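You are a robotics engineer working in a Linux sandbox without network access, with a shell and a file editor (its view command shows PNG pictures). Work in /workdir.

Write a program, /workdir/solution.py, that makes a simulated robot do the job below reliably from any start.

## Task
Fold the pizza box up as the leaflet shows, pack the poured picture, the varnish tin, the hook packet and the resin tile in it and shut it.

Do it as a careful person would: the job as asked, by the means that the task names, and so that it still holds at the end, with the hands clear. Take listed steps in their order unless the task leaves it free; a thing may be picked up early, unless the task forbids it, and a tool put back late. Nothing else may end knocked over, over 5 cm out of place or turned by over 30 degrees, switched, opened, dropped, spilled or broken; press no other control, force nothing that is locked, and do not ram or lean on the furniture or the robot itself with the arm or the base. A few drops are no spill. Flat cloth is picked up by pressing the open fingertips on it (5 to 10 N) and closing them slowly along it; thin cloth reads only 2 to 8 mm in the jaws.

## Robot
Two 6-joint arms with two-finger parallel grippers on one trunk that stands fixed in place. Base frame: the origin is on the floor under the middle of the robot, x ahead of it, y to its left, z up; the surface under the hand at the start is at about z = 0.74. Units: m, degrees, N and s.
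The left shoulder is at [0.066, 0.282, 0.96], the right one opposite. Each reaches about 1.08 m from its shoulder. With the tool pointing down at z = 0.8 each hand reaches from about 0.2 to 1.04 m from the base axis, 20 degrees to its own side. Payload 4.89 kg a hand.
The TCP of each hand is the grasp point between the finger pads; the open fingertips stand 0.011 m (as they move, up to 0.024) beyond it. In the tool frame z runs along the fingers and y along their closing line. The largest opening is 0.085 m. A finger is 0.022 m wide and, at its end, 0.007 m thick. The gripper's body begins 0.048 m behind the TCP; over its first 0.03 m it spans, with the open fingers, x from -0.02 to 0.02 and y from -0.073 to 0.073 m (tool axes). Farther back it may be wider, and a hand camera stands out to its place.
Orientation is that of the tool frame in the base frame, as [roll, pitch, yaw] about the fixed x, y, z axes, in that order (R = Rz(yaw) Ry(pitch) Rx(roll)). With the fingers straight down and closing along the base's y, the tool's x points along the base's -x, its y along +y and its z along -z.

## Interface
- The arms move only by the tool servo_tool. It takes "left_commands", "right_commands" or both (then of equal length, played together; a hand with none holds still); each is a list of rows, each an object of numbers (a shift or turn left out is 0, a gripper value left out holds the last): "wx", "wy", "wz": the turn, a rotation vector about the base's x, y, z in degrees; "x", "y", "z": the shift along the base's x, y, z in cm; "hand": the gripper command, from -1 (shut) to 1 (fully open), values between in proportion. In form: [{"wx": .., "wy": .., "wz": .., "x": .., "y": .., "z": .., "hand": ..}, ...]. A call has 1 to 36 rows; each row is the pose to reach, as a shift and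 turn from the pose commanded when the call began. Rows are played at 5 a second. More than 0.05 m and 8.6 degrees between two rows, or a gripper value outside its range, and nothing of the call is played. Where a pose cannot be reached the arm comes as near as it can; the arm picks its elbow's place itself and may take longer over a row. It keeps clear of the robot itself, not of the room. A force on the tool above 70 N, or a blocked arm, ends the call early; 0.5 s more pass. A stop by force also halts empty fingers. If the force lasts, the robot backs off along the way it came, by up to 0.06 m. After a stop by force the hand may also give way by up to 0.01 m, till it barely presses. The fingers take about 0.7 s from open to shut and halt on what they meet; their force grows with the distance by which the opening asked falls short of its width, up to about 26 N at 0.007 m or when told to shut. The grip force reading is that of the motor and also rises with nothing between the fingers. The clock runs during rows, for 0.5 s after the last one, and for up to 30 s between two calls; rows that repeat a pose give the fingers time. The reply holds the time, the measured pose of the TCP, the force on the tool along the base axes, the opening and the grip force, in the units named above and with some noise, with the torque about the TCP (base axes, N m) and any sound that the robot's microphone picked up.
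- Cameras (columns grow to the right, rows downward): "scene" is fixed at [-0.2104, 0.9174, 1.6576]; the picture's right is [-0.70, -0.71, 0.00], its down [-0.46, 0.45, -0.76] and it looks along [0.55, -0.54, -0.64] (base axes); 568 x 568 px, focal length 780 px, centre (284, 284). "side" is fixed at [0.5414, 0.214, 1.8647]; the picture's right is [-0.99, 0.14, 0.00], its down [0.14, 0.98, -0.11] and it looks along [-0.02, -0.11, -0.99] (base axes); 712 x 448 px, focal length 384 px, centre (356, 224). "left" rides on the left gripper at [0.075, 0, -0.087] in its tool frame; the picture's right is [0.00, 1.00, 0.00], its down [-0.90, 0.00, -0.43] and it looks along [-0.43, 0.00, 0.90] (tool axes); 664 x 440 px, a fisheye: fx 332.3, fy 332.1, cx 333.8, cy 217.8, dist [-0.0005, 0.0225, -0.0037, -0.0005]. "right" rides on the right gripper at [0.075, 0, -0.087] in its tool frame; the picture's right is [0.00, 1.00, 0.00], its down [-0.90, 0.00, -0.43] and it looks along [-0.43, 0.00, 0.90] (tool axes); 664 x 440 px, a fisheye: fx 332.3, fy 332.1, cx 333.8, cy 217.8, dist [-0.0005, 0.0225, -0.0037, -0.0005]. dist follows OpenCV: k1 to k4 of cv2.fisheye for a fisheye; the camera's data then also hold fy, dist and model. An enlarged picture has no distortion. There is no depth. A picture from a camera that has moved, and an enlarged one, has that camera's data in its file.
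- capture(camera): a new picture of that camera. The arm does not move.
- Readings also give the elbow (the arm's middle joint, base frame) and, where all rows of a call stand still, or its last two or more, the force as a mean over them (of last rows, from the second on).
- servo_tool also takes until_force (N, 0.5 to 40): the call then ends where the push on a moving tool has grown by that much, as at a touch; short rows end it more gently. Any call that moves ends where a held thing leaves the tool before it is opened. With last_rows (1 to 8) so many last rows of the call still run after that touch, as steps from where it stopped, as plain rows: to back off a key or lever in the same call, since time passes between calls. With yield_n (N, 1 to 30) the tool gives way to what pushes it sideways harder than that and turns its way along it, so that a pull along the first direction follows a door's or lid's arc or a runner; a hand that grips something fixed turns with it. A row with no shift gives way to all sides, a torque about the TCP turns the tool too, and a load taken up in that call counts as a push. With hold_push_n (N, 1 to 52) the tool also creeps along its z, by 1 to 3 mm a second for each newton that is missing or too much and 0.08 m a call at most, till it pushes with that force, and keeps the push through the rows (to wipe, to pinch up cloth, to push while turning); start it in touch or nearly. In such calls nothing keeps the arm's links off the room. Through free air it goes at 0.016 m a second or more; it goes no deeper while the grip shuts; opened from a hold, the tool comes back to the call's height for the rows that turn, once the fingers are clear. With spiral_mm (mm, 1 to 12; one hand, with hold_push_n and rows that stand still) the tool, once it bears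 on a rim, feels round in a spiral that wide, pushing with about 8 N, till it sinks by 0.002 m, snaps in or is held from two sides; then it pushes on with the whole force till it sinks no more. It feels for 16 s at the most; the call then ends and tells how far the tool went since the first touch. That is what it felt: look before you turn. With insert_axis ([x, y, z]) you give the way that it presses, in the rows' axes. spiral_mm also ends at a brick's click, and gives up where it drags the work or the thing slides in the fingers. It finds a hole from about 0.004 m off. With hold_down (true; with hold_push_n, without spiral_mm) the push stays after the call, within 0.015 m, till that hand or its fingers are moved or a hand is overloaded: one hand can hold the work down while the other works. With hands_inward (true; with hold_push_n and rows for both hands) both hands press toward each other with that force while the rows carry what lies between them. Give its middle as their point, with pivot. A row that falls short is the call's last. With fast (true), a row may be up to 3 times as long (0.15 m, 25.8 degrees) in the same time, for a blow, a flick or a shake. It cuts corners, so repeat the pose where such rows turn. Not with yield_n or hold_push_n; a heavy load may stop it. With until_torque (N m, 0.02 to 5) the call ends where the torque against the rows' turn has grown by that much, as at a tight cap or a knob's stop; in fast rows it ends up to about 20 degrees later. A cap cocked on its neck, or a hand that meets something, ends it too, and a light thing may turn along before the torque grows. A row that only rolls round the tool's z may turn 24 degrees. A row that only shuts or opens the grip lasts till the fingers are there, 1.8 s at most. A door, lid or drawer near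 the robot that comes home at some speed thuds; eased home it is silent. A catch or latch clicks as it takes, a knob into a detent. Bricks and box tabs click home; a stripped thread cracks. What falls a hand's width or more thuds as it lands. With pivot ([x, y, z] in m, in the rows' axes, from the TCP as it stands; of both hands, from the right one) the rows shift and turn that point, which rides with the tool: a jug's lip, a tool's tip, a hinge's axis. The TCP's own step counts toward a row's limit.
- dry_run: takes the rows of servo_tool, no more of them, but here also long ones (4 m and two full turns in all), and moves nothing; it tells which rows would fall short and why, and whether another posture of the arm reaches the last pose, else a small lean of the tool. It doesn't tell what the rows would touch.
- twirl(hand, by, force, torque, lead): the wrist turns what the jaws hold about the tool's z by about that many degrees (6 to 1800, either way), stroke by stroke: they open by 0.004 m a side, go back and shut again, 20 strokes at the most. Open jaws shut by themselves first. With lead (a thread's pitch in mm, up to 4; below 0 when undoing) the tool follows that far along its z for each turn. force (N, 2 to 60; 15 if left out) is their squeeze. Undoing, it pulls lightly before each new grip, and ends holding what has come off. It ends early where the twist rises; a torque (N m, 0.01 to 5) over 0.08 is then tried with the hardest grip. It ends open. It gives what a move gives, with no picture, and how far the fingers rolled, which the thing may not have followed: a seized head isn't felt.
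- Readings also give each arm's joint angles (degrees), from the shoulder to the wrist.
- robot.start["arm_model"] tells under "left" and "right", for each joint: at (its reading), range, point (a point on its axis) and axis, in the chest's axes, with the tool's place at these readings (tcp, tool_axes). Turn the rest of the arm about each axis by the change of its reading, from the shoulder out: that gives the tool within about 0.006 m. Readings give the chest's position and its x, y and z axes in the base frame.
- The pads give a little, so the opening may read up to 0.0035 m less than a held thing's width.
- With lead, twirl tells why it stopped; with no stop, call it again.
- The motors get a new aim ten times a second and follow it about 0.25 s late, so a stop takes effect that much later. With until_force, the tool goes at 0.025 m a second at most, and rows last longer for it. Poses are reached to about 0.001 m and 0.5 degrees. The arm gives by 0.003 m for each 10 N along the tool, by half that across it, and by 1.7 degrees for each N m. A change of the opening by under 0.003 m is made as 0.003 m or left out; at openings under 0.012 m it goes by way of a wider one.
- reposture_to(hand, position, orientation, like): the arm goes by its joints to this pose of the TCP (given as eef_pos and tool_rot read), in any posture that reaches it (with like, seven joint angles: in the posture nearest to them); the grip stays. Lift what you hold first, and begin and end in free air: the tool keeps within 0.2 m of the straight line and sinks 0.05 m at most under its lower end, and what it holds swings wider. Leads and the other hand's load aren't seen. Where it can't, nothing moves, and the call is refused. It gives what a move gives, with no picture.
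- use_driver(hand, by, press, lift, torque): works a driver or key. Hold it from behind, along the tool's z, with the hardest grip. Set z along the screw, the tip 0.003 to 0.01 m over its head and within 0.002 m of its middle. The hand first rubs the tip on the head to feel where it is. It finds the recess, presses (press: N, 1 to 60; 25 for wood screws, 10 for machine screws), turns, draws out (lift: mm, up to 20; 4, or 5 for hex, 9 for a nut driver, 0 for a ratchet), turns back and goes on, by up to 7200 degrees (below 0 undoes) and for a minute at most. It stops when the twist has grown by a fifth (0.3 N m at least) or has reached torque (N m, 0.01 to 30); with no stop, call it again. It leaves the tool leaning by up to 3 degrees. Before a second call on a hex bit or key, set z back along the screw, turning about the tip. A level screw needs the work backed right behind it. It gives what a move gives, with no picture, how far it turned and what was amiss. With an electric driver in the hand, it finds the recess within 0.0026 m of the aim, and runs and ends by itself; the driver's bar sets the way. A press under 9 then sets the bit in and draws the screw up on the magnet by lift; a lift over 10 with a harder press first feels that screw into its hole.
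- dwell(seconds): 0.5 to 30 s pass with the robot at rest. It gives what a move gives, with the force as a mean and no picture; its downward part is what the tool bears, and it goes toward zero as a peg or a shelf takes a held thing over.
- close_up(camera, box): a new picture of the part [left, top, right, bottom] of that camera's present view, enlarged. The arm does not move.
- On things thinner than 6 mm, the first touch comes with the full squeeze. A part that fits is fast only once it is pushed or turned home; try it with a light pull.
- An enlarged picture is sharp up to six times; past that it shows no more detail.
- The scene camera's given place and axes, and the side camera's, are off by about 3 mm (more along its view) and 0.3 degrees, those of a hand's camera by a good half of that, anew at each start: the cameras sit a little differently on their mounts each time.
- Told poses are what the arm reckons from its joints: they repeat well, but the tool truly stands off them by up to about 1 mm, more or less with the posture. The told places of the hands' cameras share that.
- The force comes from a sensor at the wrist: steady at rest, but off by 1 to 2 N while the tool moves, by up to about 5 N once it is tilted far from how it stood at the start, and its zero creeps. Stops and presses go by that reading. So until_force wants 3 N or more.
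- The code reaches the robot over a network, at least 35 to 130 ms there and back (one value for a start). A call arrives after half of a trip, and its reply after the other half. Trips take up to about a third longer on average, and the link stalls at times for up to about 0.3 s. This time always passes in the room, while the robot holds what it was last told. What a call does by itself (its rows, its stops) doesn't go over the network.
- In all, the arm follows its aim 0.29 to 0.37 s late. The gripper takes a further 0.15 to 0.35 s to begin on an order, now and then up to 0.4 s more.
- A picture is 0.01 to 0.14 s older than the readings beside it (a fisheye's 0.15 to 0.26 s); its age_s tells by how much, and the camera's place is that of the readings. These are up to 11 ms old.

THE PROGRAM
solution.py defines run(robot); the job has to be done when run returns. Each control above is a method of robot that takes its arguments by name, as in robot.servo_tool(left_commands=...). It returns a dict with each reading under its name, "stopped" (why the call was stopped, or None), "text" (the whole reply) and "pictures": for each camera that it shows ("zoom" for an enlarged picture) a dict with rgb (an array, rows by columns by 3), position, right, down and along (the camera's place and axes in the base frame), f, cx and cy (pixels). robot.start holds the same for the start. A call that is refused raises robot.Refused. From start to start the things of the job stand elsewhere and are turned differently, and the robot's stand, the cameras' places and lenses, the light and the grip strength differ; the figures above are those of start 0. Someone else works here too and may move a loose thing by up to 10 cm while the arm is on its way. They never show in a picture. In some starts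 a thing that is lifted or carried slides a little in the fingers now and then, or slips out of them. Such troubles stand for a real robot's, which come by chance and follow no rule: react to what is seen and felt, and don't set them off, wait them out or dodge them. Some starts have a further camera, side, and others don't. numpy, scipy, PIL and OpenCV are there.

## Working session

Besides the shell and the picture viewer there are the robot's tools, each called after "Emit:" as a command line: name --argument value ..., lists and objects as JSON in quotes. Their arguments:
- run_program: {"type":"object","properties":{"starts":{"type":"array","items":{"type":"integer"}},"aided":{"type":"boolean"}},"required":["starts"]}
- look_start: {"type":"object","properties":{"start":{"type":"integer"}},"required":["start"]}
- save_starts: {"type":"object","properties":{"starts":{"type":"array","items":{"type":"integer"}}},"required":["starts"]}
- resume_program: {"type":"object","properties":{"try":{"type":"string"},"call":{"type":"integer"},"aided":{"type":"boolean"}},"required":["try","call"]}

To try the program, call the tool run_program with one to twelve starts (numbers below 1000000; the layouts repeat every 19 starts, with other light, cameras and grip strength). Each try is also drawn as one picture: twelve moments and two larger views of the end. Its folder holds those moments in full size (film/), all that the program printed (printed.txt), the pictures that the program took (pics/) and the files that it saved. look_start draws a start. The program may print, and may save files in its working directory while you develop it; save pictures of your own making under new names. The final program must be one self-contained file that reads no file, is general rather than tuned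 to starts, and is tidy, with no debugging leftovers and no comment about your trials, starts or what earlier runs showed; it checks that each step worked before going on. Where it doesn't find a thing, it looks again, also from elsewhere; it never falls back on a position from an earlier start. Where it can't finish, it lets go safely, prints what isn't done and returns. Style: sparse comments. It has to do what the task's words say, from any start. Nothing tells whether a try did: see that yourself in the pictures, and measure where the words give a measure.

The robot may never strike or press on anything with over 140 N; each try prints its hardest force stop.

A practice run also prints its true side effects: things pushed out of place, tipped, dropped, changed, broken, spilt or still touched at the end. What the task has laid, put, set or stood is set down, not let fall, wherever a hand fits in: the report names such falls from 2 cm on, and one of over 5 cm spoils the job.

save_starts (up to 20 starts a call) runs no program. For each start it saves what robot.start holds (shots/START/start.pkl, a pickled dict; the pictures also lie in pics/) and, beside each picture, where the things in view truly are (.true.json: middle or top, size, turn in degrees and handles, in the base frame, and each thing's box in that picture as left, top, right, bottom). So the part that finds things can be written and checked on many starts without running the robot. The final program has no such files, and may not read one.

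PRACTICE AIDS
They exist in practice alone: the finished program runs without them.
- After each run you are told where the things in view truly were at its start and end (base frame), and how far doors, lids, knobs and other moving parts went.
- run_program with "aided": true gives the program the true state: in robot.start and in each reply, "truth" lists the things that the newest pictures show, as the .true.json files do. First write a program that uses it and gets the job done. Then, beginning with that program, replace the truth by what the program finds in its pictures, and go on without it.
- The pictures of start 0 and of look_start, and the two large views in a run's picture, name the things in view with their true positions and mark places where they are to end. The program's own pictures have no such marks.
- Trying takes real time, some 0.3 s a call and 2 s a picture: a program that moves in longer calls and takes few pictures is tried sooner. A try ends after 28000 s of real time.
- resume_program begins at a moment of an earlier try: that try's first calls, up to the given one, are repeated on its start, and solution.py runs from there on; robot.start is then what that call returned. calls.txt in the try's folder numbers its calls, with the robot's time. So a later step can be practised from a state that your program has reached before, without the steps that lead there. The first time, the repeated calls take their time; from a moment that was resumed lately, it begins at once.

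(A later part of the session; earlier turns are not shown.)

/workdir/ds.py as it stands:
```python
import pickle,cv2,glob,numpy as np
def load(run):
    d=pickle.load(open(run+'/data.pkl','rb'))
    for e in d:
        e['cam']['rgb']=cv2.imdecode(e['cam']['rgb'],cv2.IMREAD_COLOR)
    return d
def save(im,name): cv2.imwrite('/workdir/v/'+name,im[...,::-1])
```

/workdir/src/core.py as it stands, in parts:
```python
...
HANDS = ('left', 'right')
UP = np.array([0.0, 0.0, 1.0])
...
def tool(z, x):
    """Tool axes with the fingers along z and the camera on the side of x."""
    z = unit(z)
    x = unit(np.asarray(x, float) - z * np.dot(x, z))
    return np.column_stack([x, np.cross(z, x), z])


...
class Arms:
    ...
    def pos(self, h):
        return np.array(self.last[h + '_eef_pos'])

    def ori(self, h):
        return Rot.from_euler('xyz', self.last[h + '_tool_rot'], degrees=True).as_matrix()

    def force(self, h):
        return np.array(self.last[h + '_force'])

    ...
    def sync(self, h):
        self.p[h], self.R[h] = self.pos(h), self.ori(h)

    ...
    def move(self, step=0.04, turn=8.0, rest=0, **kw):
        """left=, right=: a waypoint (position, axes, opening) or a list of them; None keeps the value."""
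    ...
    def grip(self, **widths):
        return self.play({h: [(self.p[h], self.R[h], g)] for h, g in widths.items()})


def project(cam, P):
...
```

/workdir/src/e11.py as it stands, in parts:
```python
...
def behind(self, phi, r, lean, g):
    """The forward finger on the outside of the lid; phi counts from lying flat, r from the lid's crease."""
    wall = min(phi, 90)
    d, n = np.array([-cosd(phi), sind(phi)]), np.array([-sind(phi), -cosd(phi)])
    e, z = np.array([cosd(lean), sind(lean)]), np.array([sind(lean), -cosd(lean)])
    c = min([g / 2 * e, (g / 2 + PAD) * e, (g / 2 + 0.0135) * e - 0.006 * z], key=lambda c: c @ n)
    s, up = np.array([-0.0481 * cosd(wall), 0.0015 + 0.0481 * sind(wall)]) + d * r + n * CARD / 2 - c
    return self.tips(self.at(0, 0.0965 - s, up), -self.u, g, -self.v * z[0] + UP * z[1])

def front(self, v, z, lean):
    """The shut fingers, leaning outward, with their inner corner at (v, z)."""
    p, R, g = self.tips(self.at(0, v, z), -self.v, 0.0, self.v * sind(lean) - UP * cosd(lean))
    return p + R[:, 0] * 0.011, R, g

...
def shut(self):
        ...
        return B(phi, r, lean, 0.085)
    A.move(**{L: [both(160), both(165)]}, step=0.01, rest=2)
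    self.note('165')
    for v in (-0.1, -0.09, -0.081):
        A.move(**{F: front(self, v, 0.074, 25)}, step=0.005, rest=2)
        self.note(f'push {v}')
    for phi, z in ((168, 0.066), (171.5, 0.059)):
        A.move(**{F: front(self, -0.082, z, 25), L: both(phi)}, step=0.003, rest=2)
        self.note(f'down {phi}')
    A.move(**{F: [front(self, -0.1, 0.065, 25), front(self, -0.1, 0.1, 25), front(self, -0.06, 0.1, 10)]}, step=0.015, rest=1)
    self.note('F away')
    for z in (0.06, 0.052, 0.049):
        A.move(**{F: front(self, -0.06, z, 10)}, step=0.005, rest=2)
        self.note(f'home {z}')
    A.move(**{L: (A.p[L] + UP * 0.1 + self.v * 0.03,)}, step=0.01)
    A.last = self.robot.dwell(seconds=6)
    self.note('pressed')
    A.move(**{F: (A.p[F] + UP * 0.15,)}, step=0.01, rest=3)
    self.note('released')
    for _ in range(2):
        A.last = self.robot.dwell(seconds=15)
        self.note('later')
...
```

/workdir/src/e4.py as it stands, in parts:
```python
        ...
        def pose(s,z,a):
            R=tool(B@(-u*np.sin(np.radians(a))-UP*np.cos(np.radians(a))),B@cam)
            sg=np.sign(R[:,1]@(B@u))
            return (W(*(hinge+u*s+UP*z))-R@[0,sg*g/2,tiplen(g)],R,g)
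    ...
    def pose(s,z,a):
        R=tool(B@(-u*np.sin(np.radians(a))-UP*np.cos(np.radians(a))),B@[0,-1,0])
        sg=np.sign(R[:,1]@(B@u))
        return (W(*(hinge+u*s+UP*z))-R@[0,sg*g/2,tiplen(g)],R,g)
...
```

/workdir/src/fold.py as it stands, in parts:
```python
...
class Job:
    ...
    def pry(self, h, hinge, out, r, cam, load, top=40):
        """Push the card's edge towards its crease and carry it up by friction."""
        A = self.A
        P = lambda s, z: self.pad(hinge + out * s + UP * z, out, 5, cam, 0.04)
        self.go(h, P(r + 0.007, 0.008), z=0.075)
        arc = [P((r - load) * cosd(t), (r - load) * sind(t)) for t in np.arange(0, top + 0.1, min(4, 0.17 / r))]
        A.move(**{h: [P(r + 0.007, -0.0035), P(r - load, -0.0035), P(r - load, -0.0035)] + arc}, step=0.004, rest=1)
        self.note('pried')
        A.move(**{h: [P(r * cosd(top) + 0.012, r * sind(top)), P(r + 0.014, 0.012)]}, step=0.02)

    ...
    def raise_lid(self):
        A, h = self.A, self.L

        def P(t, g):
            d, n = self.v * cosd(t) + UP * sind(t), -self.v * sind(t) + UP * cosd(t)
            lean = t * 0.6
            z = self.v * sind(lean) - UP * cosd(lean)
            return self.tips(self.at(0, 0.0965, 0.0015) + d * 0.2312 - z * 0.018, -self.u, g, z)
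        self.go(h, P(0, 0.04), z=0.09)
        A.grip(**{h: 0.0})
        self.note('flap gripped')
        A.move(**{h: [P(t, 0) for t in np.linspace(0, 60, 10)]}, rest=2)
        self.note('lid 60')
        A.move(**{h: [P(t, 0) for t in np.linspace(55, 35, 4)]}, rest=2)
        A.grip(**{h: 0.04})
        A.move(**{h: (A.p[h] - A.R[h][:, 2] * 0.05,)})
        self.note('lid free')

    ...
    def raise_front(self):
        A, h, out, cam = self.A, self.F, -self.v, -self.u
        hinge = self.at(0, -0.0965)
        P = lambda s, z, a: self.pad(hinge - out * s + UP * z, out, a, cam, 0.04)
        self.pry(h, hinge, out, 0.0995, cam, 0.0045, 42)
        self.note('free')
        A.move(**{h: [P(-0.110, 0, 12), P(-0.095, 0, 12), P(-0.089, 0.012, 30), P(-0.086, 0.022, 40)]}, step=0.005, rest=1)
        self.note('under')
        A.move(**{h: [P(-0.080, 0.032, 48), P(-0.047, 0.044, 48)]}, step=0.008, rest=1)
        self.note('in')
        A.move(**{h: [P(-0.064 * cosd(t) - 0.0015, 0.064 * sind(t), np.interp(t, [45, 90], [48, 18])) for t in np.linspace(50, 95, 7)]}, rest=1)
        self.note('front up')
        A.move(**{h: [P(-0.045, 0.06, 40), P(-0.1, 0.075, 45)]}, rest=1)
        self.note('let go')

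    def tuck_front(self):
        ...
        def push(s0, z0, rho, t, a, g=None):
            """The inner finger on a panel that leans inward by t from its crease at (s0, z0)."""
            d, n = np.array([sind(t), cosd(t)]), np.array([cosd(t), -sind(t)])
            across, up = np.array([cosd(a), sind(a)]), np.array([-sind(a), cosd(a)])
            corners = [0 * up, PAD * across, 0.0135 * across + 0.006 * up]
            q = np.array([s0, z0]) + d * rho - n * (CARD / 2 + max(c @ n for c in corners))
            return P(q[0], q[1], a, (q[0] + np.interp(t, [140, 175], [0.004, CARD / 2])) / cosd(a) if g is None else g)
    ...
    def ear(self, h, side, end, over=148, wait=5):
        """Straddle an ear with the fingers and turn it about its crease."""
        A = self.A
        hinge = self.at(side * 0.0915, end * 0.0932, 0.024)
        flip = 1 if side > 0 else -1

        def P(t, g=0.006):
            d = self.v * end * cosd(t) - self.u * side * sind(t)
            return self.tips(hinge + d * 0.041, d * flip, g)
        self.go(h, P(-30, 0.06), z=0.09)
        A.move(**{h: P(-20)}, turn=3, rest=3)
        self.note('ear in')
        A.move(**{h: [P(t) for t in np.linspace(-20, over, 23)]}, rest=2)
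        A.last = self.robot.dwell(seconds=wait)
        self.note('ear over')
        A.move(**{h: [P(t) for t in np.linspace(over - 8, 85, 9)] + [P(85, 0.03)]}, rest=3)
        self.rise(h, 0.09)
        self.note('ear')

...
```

```bash
cd /workdir
mkdir -p old && mv src/e*.py src/s1.py src/fold.py src/dev.py old/ && cp src/core.py old/core.py
cat > src/job.py <<'E'


PAD = 0.0062
CARD = 0.003
WALL = 0.0511
MARGIN = 0.085
SIZES = {'picture': (0.14, 0.05, 0.017), 'tin': (0.046, 0.046, 0.018), 'hooks': (0.06, 0.04, 0.018), 'tile': (0.042, 0.042, 0.016)}
SPOTS = {'picture': (0.0, 0.051), 'tin': (-0.049, -0.024), 'hooks': (0.001, -0.019), 'tile': (0.05, -0.024)}
HULL = np.array([(s * u, v) for s in (1, -1) for u, v in ((0.0845, -0.199), (0.1375, -0.1525), (0.1375, 0.1485), (0.1255, 0.3045), (0.0695, 0.366))])


class Failed(Exception):
    pass


def tip_length(g):
    return float(np.sqrt(0.05715**2 - (g / 2 - 0.0053)**2) - 0.0326)


def cosd(a):
    return np.cos(np.radians(a))


def sind(a):
    return np.sin(np.radians(a))


def heading(d):
    return np.degrees(np.arctan2(d[1], d[0]))


def level(a):
    return np.array([cosd(a), sind(a), 0.0])


def wrap(a, period=360):
    return (a + period / 2) % period - period / 2


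def inward(h, p):
    """Heading of the camera at which the wrist is in the middle of its range."""
    s = 1 if h == 'left' else -1
    d = p[:2] - [0.06, 0.42 * s]
    return heading(d) + s * np.degrees(np.arcsin(0.133 / max(np.linalg.norm(d), 0.15))) + 180


def tips(point, cam, g, z=-UP):
    R = tool(z, cam)
    return point - R[:, 2] * tip_length(g), R, g


def pad(point, out, lean, cam, g):
    """Pose that puts the inner edge of the outer fingertip at point, leaning outward."""
    R = tool(-out * sind(lean) - UP * cosd(lean), cam)
    side = np.sign(R[:, 1] @ (out * cosd(lean) - UP * sind(lean)))
    return point - R @ [0, side * g / 2, tip_length(g)], R, g


def footprint(name, p, yaw, margin=0.0):
    a, b = level(yaw) * (SIZES[name][0] / 2 + margin), level(yaw + 90) * (SIZES[name][1] / 2 + margin)
    return np.array([p + i * a + j * b for i, j in ((1, 1), (1, -1), (-1, -1), (-1, 1))])[:, :2]


def overlap(a, b):
    return cv2.intersectConvexConvex(*(cv2.convexHull(np.float32(q * 1000)) for q in (a, b)))[0] > 0


class Frame:
    """The middle of the box's base, with v towards the lid and u away from the robot."""

    def __init__(self, o, yaw):
        self.o, self.yaw = np.array(o, float), yaw
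        self.v = level(yaw)
        self.u = level(yaw + 90) * np.sign(level(yaw + 90)[0])

    def at(self, u, v, z=0.0):
        return self.o + self.u * u + self.v * v + UP * z

    def local(self, p):
        return (np.asarray(p) - self.o) @ np.column_stack([self.u, self.v, UP])

    def toward(self, other, t):
        return Frame(self.o + (other.o - self.o) * t, self.yaw + wrap(other.yaw - self.yaw) * t)


class Job:
    def __init__(self, robot):
        self.robot = robot
        self.A = Arms(robot)
        self.table = 0.74
        self.items = {}

    u = property(lambda self: self.box.u)
    v = property(lambda self: self.box.v)

    def at(self, u, v, z=0.0):
        return self.box.at(u, v, z)

    def own(self, h):
        return -self.v if h == self.F else self.v

    def wait(self, seconds):
        self.A.last = self.robot.dwell(seconds=seconds)

    def rise(self, h, z=0.12, **kw):
        p = self.A.p[h].copy()
        if p[2] < self.table + z:
            p[2] = self.table + z
            return self.A.move(**{h: (p,)}, **kw)

    def way(self, h, pose, z):
        """Up, over and down, with the camera swinging past the robot's side of the wrist."""
        p, R = self.A.p[h], self.A.R[h]
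        a, b = p.copy(), pose[0].copy()
        a[2], b[2] = max(a[2], self.table + z), max(b[2], self.table + z)
        m = (a + b) / 2
        turns = [wrap(heading(r[:, 0]) - inward(h, q)) for q, r in ((a, R), (b, pose[1]))]
        half = tool(R[:, 2] + pose[1][:, 2], level(inward(h, m) + np.mean(turns)))
        return [(a,), (m, half), (b,) + tuple(pose[1:]), pose]

    def go(self, z=0.12, rest=1, **poses):
        return self.A.move(**{h: self.way(h, pose, z) for h, pose in poses.items()}, rest=rest)

    def aside(self, h):
        return tips(self.at(0.05, 0.07, 0.25) + self.own(h) * 0.36, -self.u, 0.085)

    def view(self, h, v, z=0.13, cam=None, clear=0.12):
        self.go(**{h: tips(self.at(0, v, z), self.own(h) if cam is None else cam, 0.085)}, z=clear, rest=2)
        self.locate()

    def hold(self, h, u, v, force):
        A, cam = self.A, self.own(h)
        self.go(**{h: tips(self.at(u, v, 0.009), cam, 0.04)})
        A.move(**{h: tips(self.at(u, v), cam, 0.04)}, step=0.003)
        A.move(**{h: (None,)}, rest=4, hold_push_n=force, hold_down=True)
        A.move(**{h: (A.p[h] + A.force(h) * [1, 1, 0] / 4000,)}, rest=2, hold_push_n=force, hold_down=True)
        self.note('hold')

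    def release(self, h):
        self.A.sync(h)
        self.rise(h)

    # Making room

    def work_frame(self):
        side = -np.sign(self.v[1])
        y = np.clip(self.box.o[1] * side, np.interp(self.edge, [0.48, 0.58], [-0.05, 0.05]), 0.14) * side
        return Frame([self.edge + MARGIN, y, self.table], -90 * side)

    def work_area(self):
        goal = self.work_frame()
        swept = [self.box.toward(goal, t).at(u * 1.15, v + np.sign(v) * 0.02) for t in np.linspace(0, 1, 5) for u, v in HULL]
        room = [goal.at(u, v) for u in (-0.14, 0.195) for v in (-0.24, 0.41)]
        return np.array(swept)[:, :2], np.array(room)[:, :2]

    def free_spot(self, name, areas):
        p, _ = self.items[name]
        spots = [np.array([self.edge + x, y * np.sign(p[1]), self.table]) for x in np.arange(0.1, 0.33, 0.02) for y in np.arange(0.3, 0.56, 0.02)]
        for gap in (0.045, 0.025):
            taken = list(areas) + [footprint(n, *q, gap - 0.02) for n, q in self.items.items() if n != name]
            free = [q for q in spots if not any(overlap(footprint(name, q, 0 if name != 'hooks' else 90, 0.02), a) for a in taken)]
            if free:
                return min(free, key=lambda q: np.linalg.norm(q - p))
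        raise Failed(f'no free place for the {name}')

    def make_room(self):
        for _ in range(8):
            areas = self.work_area()
            name = next((n for n, q in self.items.items() if any(overlap(footprint(n, *q), a) for a in areas)), None)
            if name is None:
                return
            h = self.hand_for(name)
            if self.pick(h, name):
                self.put(h, name, self.free_spot(name, areas), level(180), [], 0.035)
            self.see_item(h, name)
        raise Failed('could not make room for the box')

    def draw_blank(self):
        """Bring the blank square to the table's edge, so that its near flaps overhang."""
        A, F, L = self.A, self.F, self.L
        goal = self.work_frame()
        notch = {F: (0.0973, -0.166), L: (0.0895, 0.34)}
        for _ in range(5):
            off = {h: self.at(0, notch[h][1])[0] - goal.o[0] for h in HANDS}
            if max(abs(d) for d in off.values()) < 0.009:
                return
            short = [h for h, o in ((F, L), (L, F)) if off[h] + 0.25 * off[o] < -0.005 and off[h] < 0]
            if short:
                h = min(short, key=off.get)
                u, v = (-0.1365, 0.25) if h == L else (-0.1485, -0.07)
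                P = lambda gap, z: tips(self.at(u - gap, v, z), -self.u, 0.0)
                self.go(**{h: P(0.012, 0.02)})
                A.move(**{h: [P(0.012, -0.006), P(0.75 * off[h], -0.006), P(0.75 * off[h] + 0.005, -0.006)]}, step=0.01)
            else:
                P = lambda h, f, gap, z: tips(f.at(notch[h][0] + gap, notch[h][1], z), -f.u, 0.0)
                self.go(**{h: P(h, self.box, 0.006, 0.012) for h in HANDS})
                A.move(**{h: P(h, self.box, 0.006, -0.002) for h in HANDS}, step=0.003, rest=2)
                self.note('notch')
                A.move(**{h: [P(h, self.box.toward(goal, t), 0, -0.002) for t in np.linspace(0, 1, 6)] for h in HANDS}, step=0.012, rest=2)
                self.note('drawn')
                A.move(**{h: P(h, goal, 0.004, 0.01) for h in HANDS})
                self.box = goal
            self.view_blank()
        raise Failed('could not bring the blank to the edge')

    # Folding

    def pry(self, h, hinge, out, r, cam, load, top=40):
        """Push the card's edge towards its crease and carry it up by friction."""
        P = lambda s, z: pad(hinge + out * s + UP * z, out, 5, cam, 0.04)
        self.go(**{h: P(r + 0.007, 0.008)}, z=0.09)
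        arc = [P((r - load) * cosd(t), (r - load) * sind(t)) for t in np.arange(0, top + 0.1, min(4, 0.17 / r))]
        self.A.move(**{h: [P(r + 0.007, -0.0035), P(r - load, -0.0035), P(r - load, -0.0035)] + arc}, step=0.004, rest=1)
        self.note('pried')
        self.A.move(**{h: [P(r * cosd(top) + 0.012, r * sind(top)), P(r + 0.014, 0.012)]}, step=0.02)

    def crease(self, h, u, v, way, r, over, view):
        """Raise a flap and fold it past its place, since it springs back."""
        A = self.A
        hinge, out = self.at(u, v), self.u * way[0] + self.v * way[1]
        cam = self.own(h) if way[0] else -self.u
        P = lambda s, z, lean, g=0.04: pad(hinge + out * s + UP * z, out, lean, cam, g)
        for attempt in range(3):
            if way[0] < 0:
                self.go(**{h: P(r + 0.008, 0.01, 20, 0.06)}, z=0.09)
                start = [P(r + 0.008, -0.012, 20, 0.06), P(r - 0.009, -0.012, 20, 0.06), P(r - 0.01, -0.002, 20, 0.06)]
            else:
                self.pry(h, hinge, out, r, cam, 0.009 + 0.003 * attempt)
                start = [P(r + 0.012, 0, 15), P(r - 0.006, 0, 15)]
            A.move(**{h: start + [P(0.6 * r, 0.005, 26), P(0.45 * r, 0.45 * r, 22)]}, step=0.005, rest=2)
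            self.note('under')
            if A.force(h) @ out > 1.5:
                break
            self.rise(h, 0.09)
        rho = r - 0.008
        Q = lambda t: P(rho * cosd(t) + CARD / 2 * sind(t), CARD / 2 + rho * sind(t) - CARD / 2 * cosd(t), np.interp(t, [70, 110], [20, 6]))
        A.move(**{h: [Q(t) for t in np.linspace(70, over, 11)] + [(Q(over)[0] - UP * d,) for d in (0.004, 0.008, 0.011) if over > 170]}, rest=2)
        self.note('over')
        self.wait(7)
        A.move(**{h: [Q(t) for t in np.linspace(over - 15, over * 0.46, 6)]}, rest=1)
        self.view(h, view)

    def fold_sides(self):
        self.hold(self.L, 0, 0.065, 50)
        self.view(self.F, -0.08)
        for side in (-1, 1):
            self.crease(self.F, side * 0.0915, -0.05, (side, 0), 0.047, 174, -0.08)
        self.release(self.L)

    def ear(self, h, side, end, over, seconds):
        """Straddle an ear with the fingers and turn it about its crease."""
        A = self.A
        hinge = self.at(side * 0.0915, end * 0.0932, 0.024)

        def P(t, g=0.006):
            d = self.v * end * cosd(t) - self.u * side * sind(t)
            return tips(hinge + d * 0.041, d * side, g)
        self.go(**{h: P(-22, 0.07)}, z=0.09)
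        A.move(**{h: P(-18)}, turn=2, rest=3)
        self.note('ear in')
        A.move(**{h: [P(t) for t in np.linspace(-18, over, 23)]}, rest=2)
        self.note('ear over')
        self.wait(seconds)
        A.move(**{h: [P(t) for t in np.linspace(over - 8, 85, 9)] + [P(85, 0.03)]}, rest=3)
        self.rise(h, 0.09)

    def fold_ears(self):
        for h, other, end, spot, view in ((self.F, self.L, -1, 0.25, -0.08), (self.L, self.F, 1, -0.16, 0.17)):
            self.hold(other, 0, spot, 25)
            self.view(h, view)
            for side in (1, -1):
                self.ear(h, side, end, 148, 6)
                self.view(h, view)
            self.release(other)

    def raise_front(self):
        A, h, out, cam = self.A, self.F, -self.v, -self.u
        hinge = self.at(0, -0.0965)
        P = lambda s, z, a: pad(hinge - out * s + UP * z, out, a, cam, 0.04)
        self.pry(h, hinge, out, 0.0995, cam, 0.0045, 42)
        A.move(**{h: [P(-0.110, 0, 12), P(-0.095, 0, 12), P(-0.089, 0.012, 30), P(-0.086, 0.022, 40)]}, step=0.005, rest=1)
        self.note('under')
        A.move(**{h: [P(-0.080, 0.032, 48), P(-0.047, 0.044, 48)]}, step=0.008, rest=1)
        A.move(**{h: [P(-0.064 * cosd(t) - 0.0015, 0.064 * sind(t), np.interp(t, [45, 90], [48, 18])) for t in np.linspace(50, 95, 7)]}, rest=1)
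        self.note('front up')
        A.move(**{h: [P(-0.045, 0.06, 40), P(-0.1, 0.075, 45)]}, rest=1)

    def roll_front(self):
        A, h, out, cam = self.A, self.F, -self.v, -self.u
        hinge = self.at(0, -0.0965)

        def P(s, z, a, g):
            return pad(hinge - out * (s - g * cosd(a)) + UP * (z - g * sind(a)), out, a, cam, g)

        def push(s0, z0, rho, t, a, g=None):
            """The inner finger on a panel that leans inward by t from its crease at (s0, z0)."""
            d, n = np.array([sind(t), cosd(t)]), np.array([cosd(t), -sind(t)])
            across, up = np.array([cosd(a), sind(a)]), np.array([-sind(a), cosd(a)])
            corners = [0 * up, PAD * across, 0.0135 * across + 0.006 * up]
            q = np.array([s0, z0]) + d * rho - n * (CARD / 2 + max(c @ n for c in corners))
            return P(q[0], q[1], a, (q[0] + np.interp(t, [140, 175], [0.004, CARD / 2])) / cosd(a) if g is None else g)
        self.go(**{h: P(-0.105, 0.055, 45, 0.042)}, z=0.13)
        A.move(**{h: [push(0, 0.0015, 0.08, t, 45, 0.042) for t in np.linspace(-45, 0, 8)]}, step=0.012, rest=1)
        self.note('up')
        for lo, hi in ((15, 45), (55, 85)):
            A.move(**{h: [push(0.003, 0.0496, 0.032, t, np.interp(t, [15, 85], [45, 25]), 0.042) for t in np.linspace(lo, hi, 4)]}, rest=1)
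            self.note(f'{hi}')
        for lo, hi in ((90, 105), (110, 120), (125, 150)):
            A.move(**{h: [push(0.0067, 0.0496, np.interp(t, [90, 120, 165], [0.03, 0.032, 0.04]), t, np.interp(t, [90, 160], [25, 0])) for t in np.linspace(lo, hi, 5)]}, rest=3)
            self.note(f'{hi}')
        T = lambda s, z, g: tips(hinge + self.v * (s - g / 2) + UP * z, cam, g)
        A.move(**{h: [T(0.033, 0.014, 0.036), T(0.033, 0.002, 0.036)]}, step=0.003, rest=2)
        self.note('low')
        for g in (0.026, 0.02, 0.015, 0.01):
            A.move(**{h: T(g - 0.0015, 0.003, g)}, step=0.002, rest=4)
        A.grip(**{h: 0.0})
        self.note('pinched')
        A.grip(**{h: 0.03})

    def seat_front(self):
        A, h = self.A, self.F
        P = lambda z: tips(self.at(0, -0.0895, z), -self.u, 0.0)
        self.go(**{h: P(0.058)})
        A.move(**{h: P(0.051)}, step=0.003)
        A.move(**{h: (None,)}, rest=8, hold_push_n=20)
        self.note('seated')
        self.release(h)

    def fold_front(self):
        F = self.F
        self.hold(self.L, 0, 0.055, 35)
        self.view(F, -0.1, cam=-self.u)
        self.raise_front()
        self.view(F, -0.1, 0.15, -self.u)
        self.roll_front()
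        self.view(F, -0.1, cam=-self.u)
        self.seat_front()
        self.view(F, -0.1, cam=-self.u)
        self.release(self.L)

    def crease_lid(self):
        F, L = self.F, self.L
        self.go(**{L: tips(self.at(0, 0.3, 0.13), self.v, 0.085)})
        self.hold(F, 0, 0.17, 50)
        self.view(L, 0.3)
        for side in (-1, 1):
            self.crease(L, side * 0.087, 0.285, (side, 0), 0.039, 163, 0.3)
        self.go(**{L: tips(self.at(0, 0.36, 0.13), self.v, 0.085)})
        self.release(F)
        self.hold(F, 0.04, 0.175, 50)
        self.locate()
        self.crease(L, -0.05, 0.3277, (0, 1), 0.038, 104, 0.32)
        self.release(F)

    def front(self, v, z, lean):
        """The shut fingers, leaning outward, with their inner corner at (v, z)."""
        p, R, g = tips(self.at(0, v, z), -self.v, 0.0, self.v * sind(lean) - UP * cosd(lean))
        return p + R[:, 0] * 0.011, R, g

    def brace(self):
        self.go(**{self.F: self.front(-0.078, 0.08, 50)})
        self.A.move(**{self.F: self.front(-0.080, 0.062, 50)}, step=0.003, rest=2)
        self.note('brace')

    def raise_lid(self):
        A, F, L = self.A, self.F, self.L

        def P(t, g=0.0):
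            lean = min(t - 30, 45)
            z = self.v * sind(lean) - UP * cosd(lean)
            flap = self.v * cosd(t + 60) + UP * sind(t + 60)
            return tips(self.at(0, 0.0965 + 0.2312 * cosd(t), 0.0015 + 0.2312 * sind(t)) + flap * 0.02, -self.u, g, z)
        self.view(F, -0.05)
        self.brace()
        p, R, g = P(0, 0.04)
        self.go(**{L: (p - R[:, 2] * 0.04, R, g)}, z=0.09)
        A.move(**{L: (p,)}, step=0.02, rest=1)
        A.grip(**{L: 0.0})
        self.note('flap gripped')
        A.move(**{L: [P(t) for t in np.linspace(0, 88, 14)]}, rest=2)
        self.note('lid up')
        self.wait(6)
        A.move(**{L: [P(t) for t in np.linspace(80, 38, 6)]}, rest=2)
        A.grip(**{L: 0.04})
        A.move(**{L: (A.p[L] - A.R[L][:, 2] * 0.07,)})
        self.note('lid free')
        self.go(**{L: self.aside(L)}, z=0.25)
        self.view(F, -0.03, 0.15)

    # Packing

    def hand_for(self, name):
        return 'left' if self.items[name][0][1] > 0 else 'right'

    def grasp_heading(self, h, name):
        """Where the camera points: clear of the neighbours and the leaflet, and easy on the wrist."""
        p, yaw = self.items[name]
        turns = {'picture': (0, 180), 'hooks': (90, 270), 'tile': range(0, 360, 90), 'tin': range(0, 360, 15)}[name]

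        def cost(a):
            jaws = np.array([p + level(a) * i * 0.013 + level(a + 90) * j * 0.057 for i in (1, -1) for j in (1, -1)])[:, :2]
            c = 500 * sum(overlap(jaws, footprint(n, *q)) for n, q in self.items.items() if n != name)
            twist = abs(wrap(a - inward(h, p)))
            c += twist + 400 * (twist > 160)
            if p[0] > self.edge + 0.3:
                c += 150 * (abs(cosd(a)) + (sind(a) * p[1] < 0) * abs(sind(a)))
            return c
        return min((yaw + t for t in turns), key=cost)

    def pick(self, h, name):
        A = self.A
        width = SIZES[name][name != 'hooks']
        for z in (0.11, 0.04, 0.04, 0.04):
            p, cam = self.items[name][0], level(self.grasp_heading(h, name))
            self.go(**{h: tips(p + UP * z, cam, 0.085)}, z=0.1, rest=2)
            self.see_item(h, name)
            if z < 0.1 and np.linalg.norm(self.items[name][0] - p) < 0.008:
                break
        p, cam = self.items[name][0], level(self.grasp_heading(h, name))
        A.move(**{h: tips(p + UP * 0.028, cam, min(width + 0.024, 0.085))}, rest=2)
        grasp = tips(p + UP * 0.003, cam, width)[0]
        if A.move(**{h: (grasp,)}, step=0.005, until_force=8):
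            self.rise(h)
            return False
        A.grip(**{h: width - 0.008})
        A.move(**{h: (None,)}, rest=1)
        self.note('gripped ' + name)
        if abs(A.width(h) - width) > 0.005:
            A.grip(**{h: min(width + 0.024, 0.085)})
            self.rise(h)
            return False
        return True

    def put(self, h, name, spot, cam, via, z):
        A = self.A
        width = SIZES[name][name != 'hooks']
        P = lambda p, c, up: (tips(np.r_[p[:2], self.table + up], c, width)[0], tool(-UP, c))
        self.rise(h, z + tip_length(width), carrying=True)
        for p, c in via + [(spot, cam)]:
            if A.move(**{h: self.way(h, P(p, c, z), 0)}, step=0.03, carrying=True):
                self.note('lost')
                return False
        A.move(**{h: (None,)}, rest=1)
        self.see_held(h, name)
        floor = spot[2] - self.table
        A.move(**{h: P(spot, cam, floor + 0.012)}, step=0.012, carrying=True)
        A.move(**{h: P(spot, cam, floor - 0.002)}, step=0.002, until_force=4, carrying=True)
        self.note('down')
        A.grip(**{h: width + 0.007})
        self.rise(h, 0.07, step=0.015)
        self.items[name] = (spot, heading(cam) + 90 * (name == 'hooks'))
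        self.go(**{h: tips(spot + UP * 0.11, cam, 0.085)}, rest=2)
        return True

    def pack(self):
        for name in SIZES:
            for attempt in range(4):
                h = self.hand_for(name)
                other = 'right' if h == 'left' else 'left'
                self.go(**{other: self.aside(other)}, z=0.15)
                u, v, _ = self.box.local(self.items[name][0])
                if v > 0.15:
                    self.go(**{h: tips(self.at(0.18, v, 0.15), self.v, 0.085)}, z=0.15 if self.box.local(self.A.p[h])[1] > 0.35 else 0.25)
                if self.pick(h, name):
                    u, v, _ = self.box.local(self.items[name][0])
                    via = [(self.at(0.18, v), self.v), (self.at(0.18, 0), self.v)] if v > 0.15 else [(self.at(min(u, 0.18), v), self.A.R[h][:, 0])]
                    if self.put(h, name, self.at(*SPOTS[name], CARD), -self.u, via, 0.07):
                        self.locate()
                        self.see_item(h, name)
                        break

    # Shutting

    def behind(self, phi, r, lean, g):
        """The forward finger on the outside of the lid; phi counts from lying flat, r from the lid's crease."""
        wall = min(phi, 90)
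        d, n = np.array([-cosd(phi), sind(phi)]), np.array([-sind(phi), -cosd(phi)])
        e, z = np.array([cosd(lean), sind(lean)]), np.array([sind(lean), -cosd(lean)])
        c = min([g / 2 * e, (g / 2 + PAD) * e, (g / 2 + 0.0135) * e - 0.006 * z], key=lambda c: c @ n)
        s, up = np.array([-0.0481 * cosd(wall), 0.0015 + 0.0481 * sind(wall)]) + d * r + n * CARD / 2 - c
        return tips(self.at(0, 0.0965 - s, up), -self.u, g, -self.v * z[0] + UP * z[1])

    def astride(self, phi):
        """The open hand with one finger on the lid and one behind the back wall."""
        r = 0.08
        for _ in range(4):
            lean = np.degrees(np.arcsin((WALL + r * sind(phi) - 0.036) / 0.085))
            r = (0.085 * cosd(lean) - 0.002) / -cosd(phi)
        return self.behind(phi, r, lean, 0.085)

    def shut(self):
        A, F, L, B = self.A, self.F, self.L, self.behind
        self.go(**{L: self.aside(L)}, z=0.25)
        self.view(F, -0.03, 0.15)
        self.brace()
        self.go(**{L: tips(self.at(0, 0.37, 0.03), -self.u, 0, -self.v * sind(60) - UP * cosd(60))}, z=0.2)
        A.move(**{L: [B(phi, 0.165, np.interp(phi, [60, 130], [60, 45]), 0) for phi in np.linspace(15, 135, 13)]}, rest=1)
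        self.note('135')
        A.move(**{L: [B(140, 0.12, 40, 0.04), B(145, 0.085, 38, 0.085), B(150, 0.08, 34, 0.085)]}, step=0.015, rest=1)
        self.note('150')
        A.move(**{F: [(A.p[F] + UP * 0.008,), self.front(-0.125, 0.078, 50), self.front(-0.125, 0.075, 25)]}, step=0.02)
        A.move(**{L: [self.astride(160), self.astride(165)]}, step=0.01, rest=2)
        self.note('165')
        A.move(**{F: self.front(-0.081, 0.074, 25)}, step=0.005, rest=2)
        self.note('pushed')
        for phi, z in ((168, 0.066), (171.5, 0.059)):
            A.move(**{F: self.front(-0.082, z, 25), L: self.astride(phi)}, step=0.003, rest=2)
            self.note(f'down {phi}')
        A.move(**{F: [self.front(-0.1, 0.065, 25), self.front(-0.1, 0.1, 25), self.front(-0.06, 0.1, 10)]}, step=0.015, rest=1)
        for z in (0.062, 0.055):
            A.move(**{F: self.front(-0.06, z, 10)}, step=0.005, rest=2)
            self.note(f'home {z}')
        A.move(**{L: (A.p[L] + UP * 0.1 + self.v * 0.03,)}, step=0.01)
        self.wait(6)
        A.move(**{F: (A.p[F] + UP * 0.1,)}, step=0.01)
        self.go(**{L: self.aside(L)}, z=0.2)
        self.view(F, -0.05, 0.17)

    def view_blank(self):
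        self.go(**{h: tips(self.at(-0.015, v, 0.14), -self.u, 0.085) for h, v in ((self.F, -0.06), (self.L, 0.24))}, rest=2)
        self.locate()

    def steps(self):
        return [self.make_room, self.draw_blank, self.fold_sides, self.fold_ears, self.fold_front, self.crease_lid, self.raise_lid, self.pack, self.shut]
E
cat > src/aid.py <<'E'

import pickle, traceback, time
NAMES = {'picture': 'poured picture', 'tin': 'varnish tin', 'hooks': 'hook packet', 'tile': 'resin tile'}
EDGES = [.38,.38,.58,.43,.43,.38,.48,.48,.53,.43,.58,.43,.48,.53,.43,.38,.48,.48,.43]
DATA = []
STAGE = ['']


def truth(r):
    return {t['name'].replace('pizza box ', ''): t for t in r.get('truth', [])}


def log(*a):
    with open('log.txt', 'a') as f:
        print(*a, file=f)


def fmt(v, k=1, d=0):
    return '[' + ' '.join(f'{x * k:.{d}f}' for x in v) + ']'


def short(n):
    return ''.join(w[0] for w in n.split()) if n != 'lid' else 'lid'


def true_frame(T, table=0.74):
    c = np.array(T['pizza box']['centre'])
    yaw = T['pizza box']['yaw'] + 90
    for n in ('lid flap', 'lid', 'inner wall'):
        if n in T and T[n]['pivot'][2] < 0.745:
            d = (np.array(T[n]['pivot']) - c) * (1 if n != 'inner wall' else -1)
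            if abs(wrap(heading(d) - yaw)) < 0.7:
                yaw = heading(d)
                break
    return Frame([c[0], c[1], table], yaw)


def dev_note(self, tag='', T=None):
    A = self.A
    T = T or truth(A.last)
    B = np.column_stack([self.u, self.v, UP])
    s = ' '.join(f"{'F' if h == self.F else 'L'}{fmt(self.box.local(A.pos(h)), 1000)}f{fmt(B.T @ A.force(h))}w{A.width(h) * 1000:.0f}" for h in (self.F, self.L) if A.pos(h)[2] < 0.86 or np.linalg.norm(A.force(h)) > 4)
    b = T.get('pizza box')
    extra = [l[:120] for l in A.last['text'].split('\n') if (':' not in l or any(k in l for k in ('sound', 'reach', 'stop', 'click', 'short', 'heard'))) and 'so far' not in l]
    log(f"{A.last.get('clock'):.0f} {tag} {s}", ' '.join(f"{short(n)}={t['now']:.0f}" for n, t in sorted(T.items()) if 'now' in t and abs(t['now']) > 0.6 and short(n) in SHOW.get(STAGE[0], short(n))),
        '' if b is None else f"box{fmt(self.box.local(b['centre'])[:2], 1000)}y{wrap(b['yaw'] + 90 - self.box.yaw):.0f}" + (f"t{b['tilt']}" if b['tilt'] else ''), extra if extra else '')


SHOW = {'fold_front': 'fw wt iw ls rs lfe rfe', 'crease_lid': 'llw rlw lf lid bw', 'raise_lid': 'llw rlw lf lid bw', 'pack': 'bw lid', 'shut': 'llw rlw lf lid bw lbe rbe'}


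def snap(self, tag, hands=HANDS):
    A, T, new = self.A, {}, []
    for h in hands:
        r = self.robot.capture(camera=h)
        c = dict(r['pictures'][h])
        c['rgb'] = cv2.imencode('.png', c['rgb'])[1]
        T.update(truth(r))
        new.append(dict(tag=tag, stage=STAGE[0], hand=h, cam=c, clock=r.get('clock'), p={k: A.pos(k) for k in HANDS}, R={k: A.ori(k) for k in HANDS}, g={k: A.width(k) for k in HANDS}))
    T.update(truth(self.robot.capture(camera='side' if 'side' in self.robot.start['pictures'] else 'scene')))
    with open('data.pkl', 'ab') as f:
        for d in new:
            pickle.dump(dict(d, truth=T), f)
    return T


def dev_locate(self):
    T = snap(self, 'box')
    self.note('seen', T)
    self.box = true_frame(T)


def set_item(self, T, name):
    t = T.get(NAMES[name])
    if t:
        self.items[name] = (np.array(t['centre'][:2] + [t['foot_top_z'][0]]), t['yaw'] + (90 if name == 'picture' else 0))
    return t


def dev_see_item(self, h, name):
    T = snap(self, 'item ' + name, [h])
    t = set_item(self, T, name)
    log('  item', name, t and (fmt(self.box.local(t['centre']), 1000), round(wrap(t['yaw'] - self.box.yaw)), t['tilt']))


def dev_see_held(self, h, name):
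    T = snap(self, 'held ' + name, [h])
    t = T.get(NAMES[name])
    log('  held', name, t and (fmt((np.array(t['centre']) - self.A.pos(h)) @ self.A.ori(h), 1000), t['tilt']), f'w{self.A.width(h) * 1000:.0f}')


def pinkness(rgb):
    r, g, b = np.moveaxis(rgb.astype(np.float32) + 5, -1, 0)
    return (r > 1.25 * g) & (b > 1.05 * g) & (r > 1.05 * b)


def dev_edge(pics):
    xs = np.arange(0.3, 0.7, 0.002)
    X, Y = np.meshgrid(xs, np.arange(-0.6, 0.6, 0.004), indexing='ij')
    n = 0
    for c in pics.values():
        q = project(c, np.stack([X, Y, 0 * X + 0.74], -1)).astype(np.float32)
        n = n + pinkness(cv2.remap(c['rgb'], q[..., 0], q[..., 1], cv2.INTER_LINEAR)).sum(1)
    e = xs[np.argmax(np.convolve(n, np.ones(5), 'same'))] - 0.007
    return round((e - 0.38) / 0.05) * 0.05 + 0.38


def dev_survey(self, move=True):
    A, R = self.A, tool(-UP, [-1, 0, 0])
    self.edge = dev_edge({c: self.robot.capture(camera=c)['pictures'][c] for c in ('scene',) + HANDS})
    T = {}
    for x in (0.5, self.edge + 0.27) if move else (0,):
        if move:
            A.move(left=([x, 0.27, 1.08], R), right=([x, -0.27, 1.08], R), rest=2)
        T.update(snap(self, 'survey'))
    self.box = true_frame(T)
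    self.F, self.L = ('left', 'right') if self.v[1] < 0 else ('right', 'left')
    for n in NAMES:
        set_item(self, T, n)
    log('edge', self.edge, 'box', self.box.o, self.box.yaw)


Job.note, Job.locate, Job.see_item, Job.see_held, Job.survey = dev_note, dev_locate, dev_see_item, dev_see_held, dev_survey


def dev_run(robot, first=0, last=9):
    J = Job(robot)
    try:
        J.survey(first == 0)
        if first == 0:
            J.view_blank()
        for step in J.steps()[first:last]:
            STAGE[0] = step.__name__
            log('==', step.__name__)
            step()
    except Exception:
        log(traceback.format_exc())
    return J
E
cat > src/x.py <<'E'

def run(robot):
    dev_run(robot, 0, 3)
E
cat > mk.sh <<'E'
#!/bin/bash
cd /workdir; cat src/core.py src/job.py src/aid.py "$@" > solution.py; python3 -m py_compile solution.py
E
cat > L <<'E'
#!/bin/bash
# L [start] [run]: log of the newest run
r=${2:-$(ls /workdir/runs | tail -1 | cut -c1-3)}
for d in /workdir/runs/${r}_start${1:-*}; do echo "#### $d"; cat $d/log.txt; done
E
./mk.sh src/x.py
```

```text
(no output)
```

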